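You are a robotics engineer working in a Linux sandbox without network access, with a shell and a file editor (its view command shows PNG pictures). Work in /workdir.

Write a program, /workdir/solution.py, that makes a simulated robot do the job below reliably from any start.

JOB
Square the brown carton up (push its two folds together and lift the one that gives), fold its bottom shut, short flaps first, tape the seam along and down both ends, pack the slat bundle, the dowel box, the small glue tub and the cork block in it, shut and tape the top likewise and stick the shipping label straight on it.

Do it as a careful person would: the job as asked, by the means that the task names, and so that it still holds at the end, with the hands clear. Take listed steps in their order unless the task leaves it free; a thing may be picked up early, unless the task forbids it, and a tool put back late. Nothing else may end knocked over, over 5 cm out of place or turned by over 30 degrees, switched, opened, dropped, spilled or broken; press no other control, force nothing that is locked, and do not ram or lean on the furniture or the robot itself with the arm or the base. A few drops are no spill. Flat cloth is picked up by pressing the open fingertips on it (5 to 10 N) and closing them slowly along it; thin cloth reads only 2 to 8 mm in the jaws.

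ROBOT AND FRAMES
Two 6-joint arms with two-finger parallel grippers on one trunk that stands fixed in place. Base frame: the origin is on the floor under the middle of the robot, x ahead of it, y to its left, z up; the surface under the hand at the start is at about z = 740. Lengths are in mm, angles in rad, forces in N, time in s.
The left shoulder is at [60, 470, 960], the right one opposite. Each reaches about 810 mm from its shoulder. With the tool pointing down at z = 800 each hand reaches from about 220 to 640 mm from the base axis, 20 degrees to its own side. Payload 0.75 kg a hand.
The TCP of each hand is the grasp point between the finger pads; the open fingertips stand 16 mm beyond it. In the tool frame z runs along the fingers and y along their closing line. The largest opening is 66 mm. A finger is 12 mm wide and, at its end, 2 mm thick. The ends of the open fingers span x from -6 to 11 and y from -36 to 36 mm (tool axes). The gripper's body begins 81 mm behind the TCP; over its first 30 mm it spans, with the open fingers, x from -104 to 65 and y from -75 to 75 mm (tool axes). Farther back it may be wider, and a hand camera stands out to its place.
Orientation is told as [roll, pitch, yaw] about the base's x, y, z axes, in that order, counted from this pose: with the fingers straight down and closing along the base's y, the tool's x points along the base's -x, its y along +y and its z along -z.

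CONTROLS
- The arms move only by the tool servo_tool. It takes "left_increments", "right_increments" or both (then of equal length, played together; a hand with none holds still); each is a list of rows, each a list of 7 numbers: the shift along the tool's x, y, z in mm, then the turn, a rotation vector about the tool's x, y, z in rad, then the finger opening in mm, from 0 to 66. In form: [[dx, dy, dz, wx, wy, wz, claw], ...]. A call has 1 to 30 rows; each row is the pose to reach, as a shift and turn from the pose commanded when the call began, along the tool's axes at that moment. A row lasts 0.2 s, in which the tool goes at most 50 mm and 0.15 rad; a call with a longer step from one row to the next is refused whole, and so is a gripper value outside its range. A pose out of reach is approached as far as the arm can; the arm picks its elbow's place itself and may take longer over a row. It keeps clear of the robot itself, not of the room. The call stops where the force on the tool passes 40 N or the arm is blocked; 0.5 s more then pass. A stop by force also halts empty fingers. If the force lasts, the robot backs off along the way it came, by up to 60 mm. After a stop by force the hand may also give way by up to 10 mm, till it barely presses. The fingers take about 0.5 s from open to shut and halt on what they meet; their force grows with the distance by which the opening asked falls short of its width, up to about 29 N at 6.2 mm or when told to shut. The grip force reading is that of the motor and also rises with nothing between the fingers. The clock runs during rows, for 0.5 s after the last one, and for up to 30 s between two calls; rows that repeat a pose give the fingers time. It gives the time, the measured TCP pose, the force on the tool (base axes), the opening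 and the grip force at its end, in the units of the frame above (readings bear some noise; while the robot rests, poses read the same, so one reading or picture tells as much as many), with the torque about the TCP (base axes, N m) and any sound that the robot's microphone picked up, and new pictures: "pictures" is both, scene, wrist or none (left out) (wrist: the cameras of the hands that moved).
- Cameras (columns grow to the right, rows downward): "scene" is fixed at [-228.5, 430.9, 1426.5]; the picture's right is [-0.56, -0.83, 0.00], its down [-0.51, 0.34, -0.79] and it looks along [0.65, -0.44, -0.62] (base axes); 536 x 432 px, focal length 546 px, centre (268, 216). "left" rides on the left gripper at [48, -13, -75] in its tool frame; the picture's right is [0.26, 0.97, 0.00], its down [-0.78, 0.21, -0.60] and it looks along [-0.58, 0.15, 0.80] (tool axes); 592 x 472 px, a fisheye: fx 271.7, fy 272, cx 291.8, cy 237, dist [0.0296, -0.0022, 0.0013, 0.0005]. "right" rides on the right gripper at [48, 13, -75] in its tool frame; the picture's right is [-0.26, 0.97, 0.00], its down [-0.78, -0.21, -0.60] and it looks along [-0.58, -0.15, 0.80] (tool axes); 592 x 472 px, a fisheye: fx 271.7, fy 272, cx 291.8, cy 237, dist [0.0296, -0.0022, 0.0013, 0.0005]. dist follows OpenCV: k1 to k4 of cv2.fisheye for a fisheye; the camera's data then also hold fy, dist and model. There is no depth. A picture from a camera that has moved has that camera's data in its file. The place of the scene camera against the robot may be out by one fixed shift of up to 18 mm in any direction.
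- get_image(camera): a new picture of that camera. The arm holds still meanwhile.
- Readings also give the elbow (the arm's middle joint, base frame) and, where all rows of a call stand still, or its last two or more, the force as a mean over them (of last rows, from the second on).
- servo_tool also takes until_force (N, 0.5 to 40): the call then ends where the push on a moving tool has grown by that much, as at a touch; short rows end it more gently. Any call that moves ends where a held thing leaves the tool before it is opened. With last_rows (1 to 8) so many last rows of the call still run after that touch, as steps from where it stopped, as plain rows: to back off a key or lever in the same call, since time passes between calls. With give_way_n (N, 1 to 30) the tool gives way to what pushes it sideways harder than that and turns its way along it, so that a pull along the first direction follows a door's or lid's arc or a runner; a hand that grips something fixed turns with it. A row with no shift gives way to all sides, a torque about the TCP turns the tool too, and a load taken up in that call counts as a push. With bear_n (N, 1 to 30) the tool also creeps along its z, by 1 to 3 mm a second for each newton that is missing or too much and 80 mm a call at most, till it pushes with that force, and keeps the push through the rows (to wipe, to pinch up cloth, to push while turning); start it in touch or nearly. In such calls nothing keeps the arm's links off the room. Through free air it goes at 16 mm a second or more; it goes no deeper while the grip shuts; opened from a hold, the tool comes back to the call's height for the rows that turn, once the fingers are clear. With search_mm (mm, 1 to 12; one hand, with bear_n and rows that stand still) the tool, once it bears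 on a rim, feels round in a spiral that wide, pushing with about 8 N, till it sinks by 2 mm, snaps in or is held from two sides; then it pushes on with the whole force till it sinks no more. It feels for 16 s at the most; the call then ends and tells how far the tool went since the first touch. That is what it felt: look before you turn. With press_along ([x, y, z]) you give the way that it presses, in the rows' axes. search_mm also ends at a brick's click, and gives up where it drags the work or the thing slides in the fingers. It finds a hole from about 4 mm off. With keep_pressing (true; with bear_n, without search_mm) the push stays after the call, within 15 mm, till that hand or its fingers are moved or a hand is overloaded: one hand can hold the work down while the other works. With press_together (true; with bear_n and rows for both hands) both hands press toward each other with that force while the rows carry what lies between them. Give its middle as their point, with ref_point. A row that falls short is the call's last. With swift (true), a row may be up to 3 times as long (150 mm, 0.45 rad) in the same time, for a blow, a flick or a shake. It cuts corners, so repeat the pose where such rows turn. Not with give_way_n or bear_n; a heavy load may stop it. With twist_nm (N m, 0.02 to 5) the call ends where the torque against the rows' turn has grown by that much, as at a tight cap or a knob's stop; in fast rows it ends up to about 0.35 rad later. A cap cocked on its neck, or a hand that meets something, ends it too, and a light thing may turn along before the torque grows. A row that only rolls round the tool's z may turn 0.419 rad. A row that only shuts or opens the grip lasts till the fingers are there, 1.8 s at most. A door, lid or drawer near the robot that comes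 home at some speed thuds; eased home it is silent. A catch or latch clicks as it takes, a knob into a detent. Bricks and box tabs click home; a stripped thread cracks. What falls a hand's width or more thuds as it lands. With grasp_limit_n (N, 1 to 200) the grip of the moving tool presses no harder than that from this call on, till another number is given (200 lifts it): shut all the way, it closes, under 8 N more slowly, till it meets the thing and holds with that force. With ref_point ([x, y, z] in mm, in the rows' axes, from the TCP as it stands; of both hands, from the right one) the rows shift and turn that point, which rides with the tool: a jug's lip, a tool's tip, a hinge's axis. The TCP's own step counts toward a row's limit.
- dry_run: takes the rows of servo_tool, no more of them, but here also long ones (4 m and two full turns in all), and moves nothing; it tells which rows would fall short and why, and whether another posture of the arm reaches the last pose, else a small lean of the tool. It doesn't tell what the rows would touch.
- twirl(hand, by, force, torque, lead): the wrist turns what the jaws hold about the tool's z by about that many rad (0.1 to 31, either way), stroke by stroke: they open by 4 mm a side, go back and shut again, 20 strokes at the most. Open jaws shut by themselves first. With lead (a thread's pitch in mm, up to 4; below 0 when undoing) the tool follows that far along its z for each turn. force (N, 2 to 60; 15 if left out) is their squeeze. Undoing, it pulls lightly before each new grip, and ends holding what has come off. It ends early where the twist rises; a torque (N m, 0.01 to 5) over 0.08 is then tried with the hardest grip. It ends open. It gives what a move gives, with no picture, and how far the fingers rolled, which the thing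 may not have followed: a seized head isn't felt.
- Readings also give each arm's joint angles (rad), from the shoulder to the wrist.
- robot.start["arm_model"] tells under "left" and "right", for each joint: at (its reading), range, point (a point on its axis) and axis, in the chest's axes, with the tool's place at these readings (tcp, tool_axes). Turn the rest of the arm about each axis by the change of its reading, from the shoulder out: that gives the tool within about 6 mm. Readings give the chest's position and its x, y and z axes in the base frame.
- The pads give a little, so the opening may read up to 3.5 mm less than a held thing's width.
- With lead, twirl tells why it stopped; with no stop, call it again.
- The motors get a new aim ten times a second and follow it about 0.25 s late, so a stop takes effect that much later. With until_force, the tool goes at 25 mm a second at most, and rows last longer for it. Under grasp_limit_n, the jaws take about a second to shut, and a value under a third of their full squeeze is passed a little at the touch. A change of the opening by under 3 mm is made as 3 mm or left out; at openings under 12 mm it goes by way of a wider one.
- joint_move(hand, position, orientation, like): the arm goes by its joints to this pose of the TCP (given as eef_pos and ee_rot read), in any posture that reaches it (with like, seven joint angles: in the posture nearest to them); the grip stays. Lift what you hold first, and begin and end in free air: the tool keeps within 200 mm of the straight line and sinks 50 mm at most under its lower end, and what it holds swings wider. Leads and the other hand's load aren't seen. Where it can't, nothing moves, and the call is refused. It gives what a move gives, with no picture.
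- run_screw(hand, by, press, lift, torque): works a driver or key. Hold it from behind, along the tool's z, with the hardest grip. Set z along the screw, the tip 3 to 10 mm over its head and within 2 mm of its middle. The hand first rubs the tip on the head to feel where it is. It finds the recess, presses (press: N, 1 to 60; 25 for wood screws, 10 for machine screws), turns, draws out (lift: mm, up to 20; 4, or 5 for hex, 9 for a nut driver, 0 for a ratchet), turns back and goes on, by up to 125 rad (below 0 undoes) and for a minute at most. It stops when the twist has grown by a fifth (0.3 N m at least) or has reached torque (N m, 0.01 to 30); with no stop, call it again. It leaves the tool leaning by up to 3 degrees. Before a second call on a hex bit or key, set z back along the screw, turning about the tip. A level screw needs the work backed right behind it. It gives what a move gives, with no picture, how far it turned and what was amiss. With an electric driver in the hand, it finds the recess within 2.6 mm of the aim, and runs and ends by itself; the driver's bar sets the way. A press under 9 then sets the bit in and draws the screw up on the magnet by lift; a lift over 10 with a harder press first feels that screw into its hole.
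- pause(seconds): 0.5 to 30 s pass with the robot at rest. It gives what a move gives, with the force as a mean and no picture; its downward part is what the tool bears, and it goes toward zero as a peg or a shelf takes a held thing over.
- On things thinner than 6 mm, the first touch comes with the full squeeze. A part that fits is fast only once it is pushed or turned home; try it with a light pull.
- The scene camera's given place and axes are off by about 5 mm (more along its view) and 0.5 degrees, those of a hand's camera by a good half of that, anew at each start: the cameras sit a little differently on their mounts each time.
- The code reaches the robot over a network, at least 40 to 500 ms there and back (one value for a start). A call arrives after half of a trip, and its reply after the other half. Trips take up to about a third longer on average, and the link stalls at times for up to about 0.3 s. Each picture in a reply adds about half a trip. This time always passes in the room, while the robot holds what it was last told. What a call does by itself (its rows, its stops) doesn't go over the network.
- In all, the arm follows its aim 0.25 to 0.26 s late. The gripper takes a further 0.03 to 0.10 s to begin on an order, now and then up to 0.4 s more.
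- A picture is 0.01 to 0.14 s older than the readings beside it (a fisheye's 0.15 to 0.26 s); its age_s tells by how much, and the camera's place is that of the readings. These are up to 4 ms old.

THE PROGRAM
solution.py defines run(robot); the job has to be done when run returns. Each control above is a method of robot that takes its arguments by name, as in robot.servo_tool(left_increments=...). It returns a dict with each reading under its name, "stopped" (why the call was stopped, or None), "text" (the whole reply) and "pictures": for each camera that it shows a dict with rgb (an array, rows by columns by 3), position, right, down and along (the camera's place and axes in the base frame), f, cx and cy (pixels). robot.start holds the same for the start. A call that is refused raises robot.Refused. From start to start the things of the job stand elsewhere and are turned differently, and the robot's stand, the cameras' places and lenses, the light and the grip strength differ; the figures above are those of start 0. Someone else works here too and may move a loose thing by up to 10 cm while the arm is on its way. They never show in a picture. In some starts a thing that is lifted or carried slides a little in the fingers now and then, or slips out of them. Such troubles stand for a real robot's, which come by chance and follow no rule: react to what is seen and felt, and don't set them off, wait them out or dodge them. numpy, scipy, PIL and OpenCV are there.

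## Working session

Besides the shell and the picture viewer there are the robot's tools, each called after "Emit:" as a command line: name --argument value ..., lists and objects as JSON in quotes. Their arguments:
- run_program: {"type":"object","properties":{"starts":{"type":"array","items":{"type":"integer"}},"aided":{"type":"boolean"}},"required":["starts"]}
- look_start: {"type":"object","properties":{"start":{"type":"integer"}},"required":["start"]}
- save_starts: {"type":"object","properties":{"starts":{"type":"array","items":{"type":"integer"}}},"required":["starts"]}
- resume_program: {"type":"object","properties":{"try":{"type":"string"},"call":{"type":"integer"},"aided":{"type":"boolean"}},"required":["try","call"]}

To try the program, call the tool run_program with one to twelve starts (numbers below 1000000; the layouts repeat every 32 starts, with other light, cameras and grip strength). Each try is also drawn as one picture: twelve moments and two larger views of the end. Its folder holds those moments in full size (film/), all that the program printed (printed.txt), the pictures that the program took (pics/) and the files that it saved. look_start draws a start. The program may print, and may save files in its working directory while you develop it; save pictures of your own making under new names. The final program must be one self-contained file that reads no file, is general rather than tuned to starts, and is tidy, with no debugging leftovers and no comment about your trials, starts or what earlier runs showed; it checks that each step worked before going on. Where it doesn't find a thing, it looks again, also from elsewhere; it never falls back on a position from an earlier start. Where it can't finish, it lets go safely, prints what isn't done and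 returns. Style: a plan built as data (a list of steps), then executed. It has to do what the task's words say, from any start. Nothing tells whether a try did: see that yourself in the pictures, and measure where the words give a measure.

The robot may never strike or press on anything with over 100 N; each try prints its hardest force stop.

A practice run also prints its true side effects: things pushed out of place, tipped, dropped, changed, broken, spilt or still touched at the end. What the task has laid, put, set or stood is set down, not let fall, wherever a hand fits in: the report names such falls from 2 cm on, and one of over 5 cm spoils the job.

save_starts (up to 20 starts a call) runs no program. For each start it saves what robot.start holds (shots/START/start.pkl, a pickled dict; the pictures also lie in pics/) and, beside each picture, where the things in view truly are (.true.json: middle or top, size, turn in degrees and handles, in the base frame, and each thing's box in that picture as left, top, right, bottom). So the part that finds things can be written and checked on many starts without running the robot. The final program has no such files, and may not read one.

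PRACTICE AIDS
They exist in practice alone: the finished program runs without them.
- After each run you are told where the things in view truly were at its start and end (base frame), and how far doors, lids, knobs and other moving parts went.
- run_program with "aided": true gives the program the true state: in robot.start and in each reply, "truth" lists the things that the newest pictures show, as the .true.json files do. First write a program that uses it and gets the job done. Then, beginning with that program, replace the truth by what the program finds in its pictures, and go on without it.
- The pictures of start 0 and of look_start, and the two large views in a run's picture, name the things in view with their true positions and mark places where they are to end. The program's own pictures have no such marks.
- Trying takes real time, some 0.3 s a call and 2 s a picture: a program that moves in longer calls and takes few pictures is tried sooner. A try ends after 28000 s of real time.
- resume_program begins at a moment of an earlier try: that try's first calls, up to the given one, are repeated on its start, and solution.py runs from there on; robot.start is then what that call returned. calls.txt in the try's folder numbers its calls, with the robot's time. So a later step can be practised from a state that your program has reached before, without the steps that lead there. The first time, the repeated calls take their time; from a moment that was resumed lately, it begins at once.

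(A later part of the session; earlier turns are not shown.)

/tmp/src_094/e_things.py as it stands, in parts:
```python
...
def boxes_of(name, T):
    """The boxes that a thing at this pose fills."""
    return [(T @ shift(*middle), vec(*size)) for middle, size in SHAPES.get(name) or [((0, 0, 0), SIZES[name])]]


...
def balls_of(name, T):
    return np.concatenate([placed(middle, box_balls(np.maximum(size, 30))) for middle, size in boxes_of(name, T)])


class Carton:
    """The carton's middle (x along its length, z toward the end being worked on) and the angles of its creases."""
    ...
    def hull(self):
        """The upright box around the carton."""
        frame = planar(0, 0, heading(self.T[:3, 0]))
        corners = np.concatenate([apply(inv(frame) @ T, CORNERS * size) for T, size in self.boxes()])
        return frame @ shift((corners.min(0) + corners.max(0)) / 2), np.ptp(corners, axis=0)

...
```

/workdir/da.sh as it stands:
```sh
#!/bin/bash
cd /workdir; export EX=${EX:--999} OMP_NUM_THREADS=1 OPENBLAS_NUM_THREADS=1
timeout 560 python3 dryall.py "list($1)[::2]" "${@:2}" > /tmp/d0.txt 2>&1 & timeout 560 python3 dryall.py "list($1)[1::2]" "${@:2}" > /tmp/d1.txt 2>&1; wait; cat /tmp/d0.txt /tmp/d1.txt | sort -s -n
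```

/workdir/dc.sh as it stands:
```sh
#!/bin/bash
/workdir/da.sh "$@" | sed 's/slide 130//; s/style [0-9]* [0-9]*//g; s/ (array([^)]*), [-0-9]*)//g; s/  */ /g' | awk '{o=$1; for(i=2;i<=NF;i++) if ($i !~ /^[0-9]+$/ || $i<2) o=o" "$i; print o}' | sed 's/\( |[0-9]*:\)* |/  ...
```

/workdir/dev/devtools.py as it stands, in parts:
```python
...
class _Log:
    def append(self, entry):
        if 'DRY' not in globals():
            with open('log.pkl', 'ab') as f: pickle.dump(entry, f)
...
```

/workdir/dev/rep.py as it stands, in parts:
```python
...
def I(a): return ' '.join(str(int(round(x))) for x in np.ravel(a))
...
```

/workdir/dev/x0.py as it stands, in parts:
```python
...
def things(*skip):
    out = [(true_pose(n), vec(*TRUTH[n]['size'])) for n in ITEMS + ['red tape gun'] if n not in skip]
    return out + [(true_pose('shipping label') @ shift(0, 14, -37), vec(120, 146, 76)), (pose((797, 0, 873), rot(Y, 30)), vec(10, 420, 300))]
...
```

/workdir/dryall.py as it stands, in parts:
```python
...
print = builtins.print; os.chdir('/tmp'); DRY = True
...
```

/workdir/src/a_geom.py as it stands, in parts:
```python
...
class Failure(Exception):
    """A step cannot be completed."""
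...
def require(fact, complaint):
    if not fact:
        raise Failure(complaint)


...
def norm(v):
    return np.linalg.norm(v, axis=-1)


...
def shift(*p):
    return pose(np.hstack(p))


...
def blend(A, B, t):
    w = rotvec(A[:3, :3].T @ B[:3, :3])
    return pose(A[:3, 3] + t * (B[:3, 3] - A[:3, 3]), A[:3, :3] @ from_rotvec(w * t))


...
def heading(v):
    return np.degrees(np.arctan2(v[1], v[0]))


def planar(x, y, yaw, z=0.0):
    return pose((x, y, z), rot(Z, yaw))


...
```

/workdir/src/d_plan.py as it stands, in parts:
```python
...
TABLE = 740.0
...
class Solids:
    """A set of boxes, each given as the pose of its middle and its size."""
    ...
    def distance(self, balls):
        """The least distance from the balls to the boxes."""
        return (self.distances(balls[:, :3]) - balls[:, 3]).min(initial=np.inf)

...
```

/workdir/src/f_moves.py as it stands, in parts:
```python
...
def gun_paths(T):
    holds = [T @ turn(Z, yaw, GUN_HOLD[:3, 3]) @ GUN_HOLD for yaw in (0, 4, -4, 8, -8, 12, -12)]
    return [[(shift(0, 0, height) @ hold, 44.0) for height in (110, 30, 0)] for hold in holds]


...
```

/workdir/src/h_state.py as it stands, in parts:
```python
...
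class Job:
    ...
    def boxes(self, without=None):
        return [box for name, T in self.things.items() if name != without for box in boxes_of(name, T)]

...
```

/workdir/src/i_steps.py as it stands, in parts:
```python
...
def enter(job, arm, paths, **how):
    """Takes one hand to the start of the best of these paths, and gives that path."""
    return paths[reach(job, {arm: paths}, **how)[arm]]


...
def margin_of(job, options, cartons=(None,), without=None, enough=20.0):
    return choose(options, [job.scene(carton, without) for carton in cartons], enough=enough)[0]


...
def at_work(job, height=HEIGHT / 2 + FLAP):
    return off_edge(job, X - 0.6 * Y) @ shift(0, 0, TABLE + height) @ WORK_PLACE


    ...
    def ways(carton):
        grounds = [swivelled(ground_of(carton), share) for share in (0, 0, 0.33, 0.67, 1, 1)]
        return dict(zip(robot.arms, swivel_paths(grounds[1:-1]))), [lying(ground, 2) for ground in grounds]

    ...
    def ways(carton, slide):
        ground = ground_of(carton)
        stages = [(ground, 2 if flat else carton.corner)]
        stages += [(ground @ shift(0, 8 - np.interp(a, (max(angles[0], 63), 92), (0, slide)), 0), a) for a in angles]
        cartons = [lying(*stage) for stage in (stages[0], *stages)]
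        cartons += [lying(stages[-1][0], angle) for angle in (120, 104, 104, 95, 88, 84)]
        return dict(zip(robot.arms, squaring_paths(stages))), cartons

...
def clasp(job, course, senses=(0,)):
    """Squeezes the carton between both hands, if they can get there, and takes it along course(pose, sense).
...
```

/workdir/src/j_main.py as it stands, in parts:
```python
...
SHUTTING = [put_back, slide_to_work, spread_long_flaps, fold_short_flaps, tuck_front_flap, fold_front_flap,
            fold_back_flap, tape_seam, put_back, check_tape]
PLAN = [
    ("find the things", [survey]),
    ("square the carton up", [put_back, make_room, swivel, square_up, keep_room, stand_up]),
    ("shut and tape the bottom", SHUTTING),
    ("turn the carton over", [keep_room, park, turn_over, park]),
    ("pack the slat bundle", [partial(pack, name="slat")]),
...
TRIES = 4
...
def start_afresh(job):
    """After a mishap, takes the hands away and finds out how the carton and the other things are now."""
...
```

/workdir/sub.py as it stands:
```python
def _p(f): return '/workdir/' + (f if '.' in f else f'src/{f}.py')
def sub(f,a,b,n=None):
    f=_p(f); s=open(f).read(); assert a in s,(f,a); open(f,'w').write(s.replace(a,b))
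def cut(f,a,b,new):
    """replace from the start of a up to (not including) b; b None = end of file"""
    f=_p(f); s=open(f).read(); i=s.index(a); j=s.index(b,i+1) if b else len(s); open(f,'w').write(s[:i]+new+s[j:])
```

```bash
cd /workdir; python3 - <<'E'
from sub import sub
sub('i_steps', "(standing, 0), (drifted, 5)))", "(standing, 0), (drifted, 3)))")
sub('i_steps', "path = enter(job, arm, ways(T), without=name, enough=10)\n        if not job.spot", "path = enter(job, arm, ways(T), without=name, enough=10, least=-5)\n        if not job.spot")
E
./mk.sh rep y1; time ./dc.sh 'range(32)'; cat dev/y6.py; cat mk.sh; cat dev/rep.py
```

```text
0 |1: slide |4: 0 0 |11:
1 |1: spot gun 9.1 |4: 0 0 |6: spot tub 8.0 |11:
2 |1: spot slat 8.0 spot gun 10.0 |4: 0 0 |11:
3 |1: spot gun 9.1 |4: 0 0 |11:
4 |1: spot slat 8.0 |4: 0 0 |7: drag cork 18.2 |11:
5 |1: spot slat 8.0 spot gun 3.6 |4: 0 0 |11:
6 |1: spot slat 8.0 spot gun 4.6 |4: 0 0 |11:
7 |1: spot gun -2.3 |4: 0 0 |7: spot cork 8.0 |11:
8 |4: 0 0 |11:
9 |1: spot slat 6.7 spot gun 10.0 |4: 0 0 |11:
10 |1: spot gun 5.1 |4: 0 0 |11:
11 |1: spot slat 8.0 spot gun 10.0 |4: 0 0 |7: drag cork 12.0 |11:
12 |4: drag slat 5.2 0 0 |11:
13 |1: spot slat 7.0 spot gun 10.0 |4: 0 0 |11:
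14 |1: spot gun -3.5 |4: 0 0 |7: drag cork 18.8 |11:
15 |1: spot gun 9.3 |4: 0 0 |6: spot tub 8.0 |11:
16 |1: spot dowel 8.0 spot gun 9.7 |4: 0 0 |11:
17 |1: spot gun 10.0 slide |4: 0 0 |11:
18 |1: spot slat 7.0 spot gun -4.0 |4: 0 0 |11:
19 |1: spot tub 8.0 1 |4: 0 0 |11:
20 |1: spot gun 10.0 |4: 0 0 |11:
21 |1: spot slat -2.0 |4: 0 0 |9: HANDS CLOSE bare HANDS CLOSE bare |11:
22 |1: spot tub 8.0 spot gun -6.3 |4: 0 0 |11:
23 |1: spot tub 8.0 spot gun 7.2 |4: 0 0 |11:
24 |1: spot gun 10.0 |4: drag slat 15.5 0 0 |11:
25 |4: 0 0 |11:
26 |1: spot cork 8.0 spot gun 10.0 |4: 0 0 |11:
27 |1: spot gun 10.0 |4: spot slat 8.0 0 0 |11:
28 |1: spot gun 10.0 |4: 0 0 |11:
29 |1: spot dowel 6.5 spot gun 10.0 |4: 0 0 |9: HANDS CLOSE bare HANDS CLOSE bare |10: HANDS CLOSE 0 bare |11:
30 |1: spot gun 8.2 |4: 0 0 |6: spot tub 8.0 |11:
31 |1: spot gun 10.0 |4: 0 0 |11:
STOP = 2; TRIES = 1; SHIFT = 0
def survey2(job):
    keep = LOOKS['gun']; LOOKS['gun'] = LOOKS['fallen gun']
    survey(job); LOOKS['gun'] = keep
def flip_test(job):
    locate(job, job.robot.right, 'gun'); take_gun(job); put_back(job)
PLAN[0] = ('s', [survey2]); PLAN[1] = ('probe', [flip_test])
def restore(link):
    pics = {c: link.get_image(camera=c)['pictures'][c] for c in ('left', 'right', 'scene')}
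    link.start['pictures'] = pics
    if 'arm_model' not in link.start: link.start['arm_model'] = pickle.load(open('/workdir/shots/10/start.pkl', 'rb'))['arm_model']
    return None, None
#!/bin/bash
cd /workdir; cat src/*.py dev/devtools.py $(for f in "$@"; do echo dev/$f.py; done) > solution.py; python3 -m py_compile solution.py

NAMES = dict(slat='slat bundle', dowel='dowel box', tub='small glue tub', cork='cork block', gun='red tape gun', feeder='shipping label', label='shipping label')
FRAME = [np.eye(4)]
def true_pose(name):
    t = TRUTH[NAMES.get(name, name)]; return FRAME[0] @ pose(t['centre'], rot(Z, t['yaw']))
def fresh(name, n=2): return NAMES[name] in TRUTH and TRUTH[NAMES[name]]['seen'] >= DEV['calls'] - n
def explain(options, scenes, idle=None):
    tracks = []
    for arm, paths in options.items():
        rs = [rate(arm, p, scenes) for p in paths]; k = int(np.argmax([r[0] for r in rs])); m, qs = rs[k]; p = paths[k]
        print(arm.name, [round(max(-99, r[0])) for r in rs][:16])
        if qs is None:
            print('   ', [max([round(ease(arm, q)) for q in arm.postures(w[0])], default=None) for w in p]); continue
        print('  ease', [round(ease(arm, q)) for q in qs]); print('  dist', [round(s.clearance(arm_balls(arm, q, w[1]))) for q, w, s in zip(qs, p, itertools.cycle(scenes))])
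        d, n, B = min((s.distance(b[None]), n, tuple(b)) for n, (q, s) in enumerate(zip(qs, itertools.cycle(scenes))) for b in arm_balls(arm, q, 0)[len(FINGER_BALLS):]); print('  ball', round(d), n, np.round(B), apply(inv(arm.fk(qs[n])), B[:3]).round())
        tracks.append([loaded_balls(arm, q, w[1]) for q, w in zip(qs, p)])
    if idle and tracks: tracks.append([loaded_balls(idle, idle.q, idle.width)] * len(tracks[0]))
    if len(tracks) == 2: print('  hands', [round(d) for d in map(ball_distance, *tracks)])
def true_carton(since=3):
    fr = {n[13:]: t for n, t in TRUTH.items() if n.startswith('brown carton') and 'centre' in t and t['seen'] >= max(x['seen'] for x in TRUTH.values()) - since}
    sides = ['back', 'right', 'front', 'left']
    a = [180 - t['now'] if n == 'back wall' else t['now'] for n, t in fr.items() if n.endswith('wall')]
    names = [s + ' wall' if s != 'front' else '' for s in sides] + [f'{s} {e} flap' for e in ('bottom', 'top') for s in sides]
    c = Carton(np.eye(4), np.mean(a) if a else 90, [TRUTH.get('brown carton ' + n, {}).get('now', 0) for n in names[4:]])
    P = np.array([(T[:3, 3], apply(FRAME[0], fr[n]['centre'])) for n, (T, _) in zip(names, c.boxes()) if n in fr]); m = P.mean(0)
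    U, _, V = np.linalg.svd((P[:, 1] - m[1]).T @ (P[:, 0] - m[0])); R = U @ np.diag([1, 1, np.linalg.det(U @ V)]) @ V
    return c.changed(T=pose(m[1] - R @ m[0], R))
def nearest_telling(c, like): return min((c, c.turned_round(), c.turned_over(), c.turned_over().turned_round()), key=lambda k: gap(k.T, like.T)[1])
def I(a): return ' '.join(str(int(round(x))) for x in np.ravel(a))
def tell(c): return f"{I(c.T[:3, 3])} y{heading(c.T[:3, 0]):.0f} c{c.corner:.0f} [{I(c.flaps[:4])}]"
def safe(f):
    def g(*a):
        try: f(*a)
        except Exception as e: print('  ?', f.__name__, repr(e)[:60])
    return g
@safe
def report_all(job, views):
    print('\n  rise', job.robot.left.rise[2].round(1))
    if TRUTH:
        FRAME[0] = np.eye(4); ks = [k for k in job.things if NAMES.get(k) in TRUTH]
        P = np.array([(true_pose(k)[:2, 3], job.things[k][:2, 3]) for k in ks]); ok = norm(P[:, 0] - P[:, 1]) < 25; m = P[ok].mean(0); a, b = (P[ok] - m).transpose(1, 0, 2)
        R = rot(Z, np.degrees(np.arctan2((a[:, 0] * b[:, 1] - a[:, 1] * b[:, 0]).sum(), (a * b).sum())))
        job.frame = FRAME[0] = pose(np.r_[m[1], 0] - R @ np.r_[m[0], 0], R)
        print('  found', *[f"{k} {norm((job.things[k] - true_pose(k))[:2, 3]):.1f}" for k in ks])
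@safe
def report_carton(job, views, expected, result):
    s, share, c = result; o = f"  C#{DEV['calls']} {s:.0f} {share:.2f} {tell(c)}"
    LOG.append(('carton', DEV['calls'], dict(expected=[vars(e) for e in expected], got=vars(c), tints={v.arm.name if v.arm else 'scene': job.tints[v.arm] for v in views}, frame=FRAME[0])))
    if TRUTH:
        t = nearest_telling(true_carton(2), c); d = gap(t.T, c.T)
        o += f' e{d[0]:.1f}' if d[0] < 4 and d[1] < 2 and abs(t.corner - c.corner) < 3 and abs(t.flaps - c.flaps).max() < 7 else f' TRUE {tell(t)} {I(t.flaps[4:])} a{d[1]:.0f}'
    print(o)
@safe
def report_thing(job, name, score, share, T):
    o = f"  L#{DEV['calls']} {name} {score:.0f} {share:.2f} {I(T[:3, 3])} y{heading(T[:, 0]):.0f}"
    if TRUTH and fresh(name): G = true_pose(name); o += f" e {I((T - G)[:3, 3])} y{wrap(heading(T[:, 0]) - heading(G[:, 0]), 180) * (name != 'tub'):.0f}" + (' TILT' * (TRUTH[NAMES[name]]['tilt'] > 3))
    print(o)
@safe
def report_grip(job, arm, score, share, T):
    name, grip = job.held[arm]; N = arm.now @ job.first_grips[arm]; D = inv(N) @ T
    o = f"  G#{DEV['calls']} {name} {score:.0f} {share:.2f} d {I(D[:3, 3])} r {np.degrees(rotvec(D)).round(1)} w{arm.width}"
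    if TRUTH and fresh(name): o += f" true {I(apply(inv(N), true_pose(name)[:3, 3]))}"
    print(o)
@safe
def peek(job, name):
    if not TRUTH or 'DRY' in globals(): return
    job.robot.look(job.robot.right if job.held else job.robot.left); t = TRUTH[NAMES[name]]; G = true_pose(name)
    N = job.robot.right.now @ job.held[job.robot.right][1] if job.held else job.carton.T
    print('  P', name, fresh(name, 0), I(apply(inv(N), G[:3, 3])), 'yaw', round(wrap(heading(G[:, 0]) - heading(N[:, 0]), 360)), 'tilt', t['tilt'])
@safe
def rel(job, tag, *arms):
    if not TRUTH or 'DRY' in globals(): return
    R = job.carton.T[:3, :3]; job.robot.look(arms[0]); c = nearest_telling(true_carton(0), job.carton)
    print('  R', tag, *[I((a.now - a.aim)[:3, 3] @ R) + ';' for a in arms], tell(c))
def upgrade(job):
    FRAME[0] = getattr(job, 'frame', np.eye(4)); return job
def run(link):
    job, done = restore(link); job = job or Job(link); n0, k0 = map(int, done.split()[0].split('.')) if done else (0, -1)
    n0 -= SHIFT * (n0 > 1)
    def wrapped(n, k, step):
        def f(job):
            DEV['step'] = getattr(step, '__name__', None) or step.keywords['name']; c = DEV['calls']; step(job)
            if DEV['calls'] > c: checkpoint(job, f"{n}.{k} {DEV['step']}")
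        return f
    try:
        for n, (title, steps) in list(enumerate(PLAN))[n0:STOP]:
            steps = [wrapped(n, k, s) for k, s in enumerate(steps)]
            if not any(succeeds(job, title, [wrapped(n, -1, start_afresh)] + steps if attempt else steps[(k0 + 1) * (n == n0):]) for attempt in range(TRIES)):
                succeeds(job, 'let go', [let_go_of_all, put_back]); print('NOT DONE', title); break
        else: print('ALL DONE', round(time.process_time()))
    except Exception: print('CRASH', traceback.format_exc()[-900:])
real	5m5.795s
user	9m54.617s
sys	0m0.908s
```

```bash
cd /workdir; cat > /tmp/fs.py <<'E'
_fs = free_spot
def free_spot(job, name, taken, middle, yaws, rating):
    spot = _fs(job, name, taken, middle, yaws, rating)
    if name == 'gun':
        solids = Solids([job.carton.hull(), *job.boxes(name)])
        print('room', round(solids.distance(balls_of(name, spot))), round(Solids(boxes_of(name, spot)).distance(taken)), 'm', [round(float(margin_of(job, {job.robot.right: gun_paths(spot)}, [c], 'gun', 10))) for c in (job.carton, Carton(at_work(job), 90), Carton(at_work(job) @ planar(8, -12, -5), 90))], 'feeder', job.things['feeder'][:2, 3].round())
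    return spot
PLAN[1] = ('x', [make_room]); del PLAN[2:]
E
OE="$(cat /tmp/fs.py)" ./da.sh '[5,6,7,14,18,22,10,28]'; ./da.sh '[21,29]' 9,10
```

```text
5 |1:   style 50 0   spot slat 8.0 (array([585., 465.]), 90) 8 10   spot gun 3.6 (array([ 655., -140.]), 30) room 20 58 m [4, 4, 4] feeder [ 610. -348.] 7 4
6 |1:   style 43 0   spot slat 8.0 (array([360., 415.]), 45) 10 10   spot gun 4.6 (array([ 680., -240.]), 0) room 48 82 m [5, 5, 5] feeder [ 482. -367.] 7 9
7 |1:   spot gun -2.3 (array([ 530., -265.]), 15) room 23 19 m [-2, -2, -2] feeder [ 545. -396.] 7 8
10 |1:   spot gun 5.1 (array([ 505., -290.]), 0) room 75 50 m [5, 5, 5] feeder [ 493. -487.] 6 10
14 |1:   spot gun -3.5 (array([ 530., -265.]), 15) room 17 32 m [-3, -3, -3] feeder [ 545. -389.] 7 8
18 |1:   style 43 0   spot slat 7.0 (array([610., 390.]), 90) 9 9   spot gun -4.0 (array([ 680., -265.]), -30) room 25 54 m [-4, -4, -7] feeder [ 492. -357.] 7 10
22 |1:   style 35 0   spot tub 8.0 (array([610., 365.]), 45) 10 10   spot gun -6.3 (array([ 505., -240.]), 0) room 25 17 m [8, -1, -9] feeder [ 498. -390.] 7 10
28 |1:   spot gun 10.0 (array([ 505., -265.]), 0) room 44 32 m [10, 10, 10] feeder [ 533. -427.] 7 10
21 |9: 10 20 12 10 HANDS CLOSE 8 bare 8 HANDS CLOSE 8 bare 30 |10: 20 9
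29 |9: 10 20 7 8 HANDS CLOSE 8 bare 8 HANDS CLOSE 8 bare 30 |10: 20 HANDS CLOSE 0 bare 65 13
```

```bash
cd /workdir; python3 - <<'E'
from sub import sub
sub('i_steps', 'require(margin > -10, f"there is no free spot', 'require(margin > -12, f"there is no free spot')
E
cat > dev/y7.py <<'E'
STOP = 99; TRIES = 4; SHIFT = 0
TESTS = {(491, -378): (0, (25, -20, -10)), (484, -214): (1, (-10, 30, 10)), (609, -196): (0, (-15, 25, 8)), (467, -195): (1, (25, -15, -8)), (545, -152): (0, (0, 30, -10)), (466, -236): (1, (20, 20, 10))}
def choose_test(job):
    job.test = next((v for k, v in TESTS.items() if norm(job.things['gun'][:2, 3] - k) < 9), None); print('  TEST', job.test)
def perturb(job):
    if job.test and job.test[0] == (job.carton.flaps[4] > 45):
        d, job.test = planar(*job.test[1]), None
        start_afresh(job); goal = at_work(job, job.carton.T[2, 3] - TABLE) @ d
        print('  PERTURB to', I(goal[:3, 3]), round(heading(goal[:, 0])))
        clasp(job, lambda T, _: [shift(0, 0, 4) @ blend(T, goal, t) for t in (0, 0.5, 1)] + [goal])
        raise Failure('test')
PLAN[0][1].append(choose_test)
SHUTTING.insert(7, perturb)
E
./mk.sh rep y7; cp -r src bak/src_107; ./dc.sh '[0,1,5,13,18,22]' 2>&1 | head
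```

```text
Traceback (most recent call last):
File "/workdir/dryall.py", line 69, in <module>
for step in steps: step(job)
~~~~^^^^^
File "solution.py", line 2730, in perturb
AttributeError: 'Job' object has no attribute 'test'
Traceback (most recent call last):
File "/workdir/dryall.py", line 69, in <module>
for step in steps: step(job)
~~~~^^^^^
```

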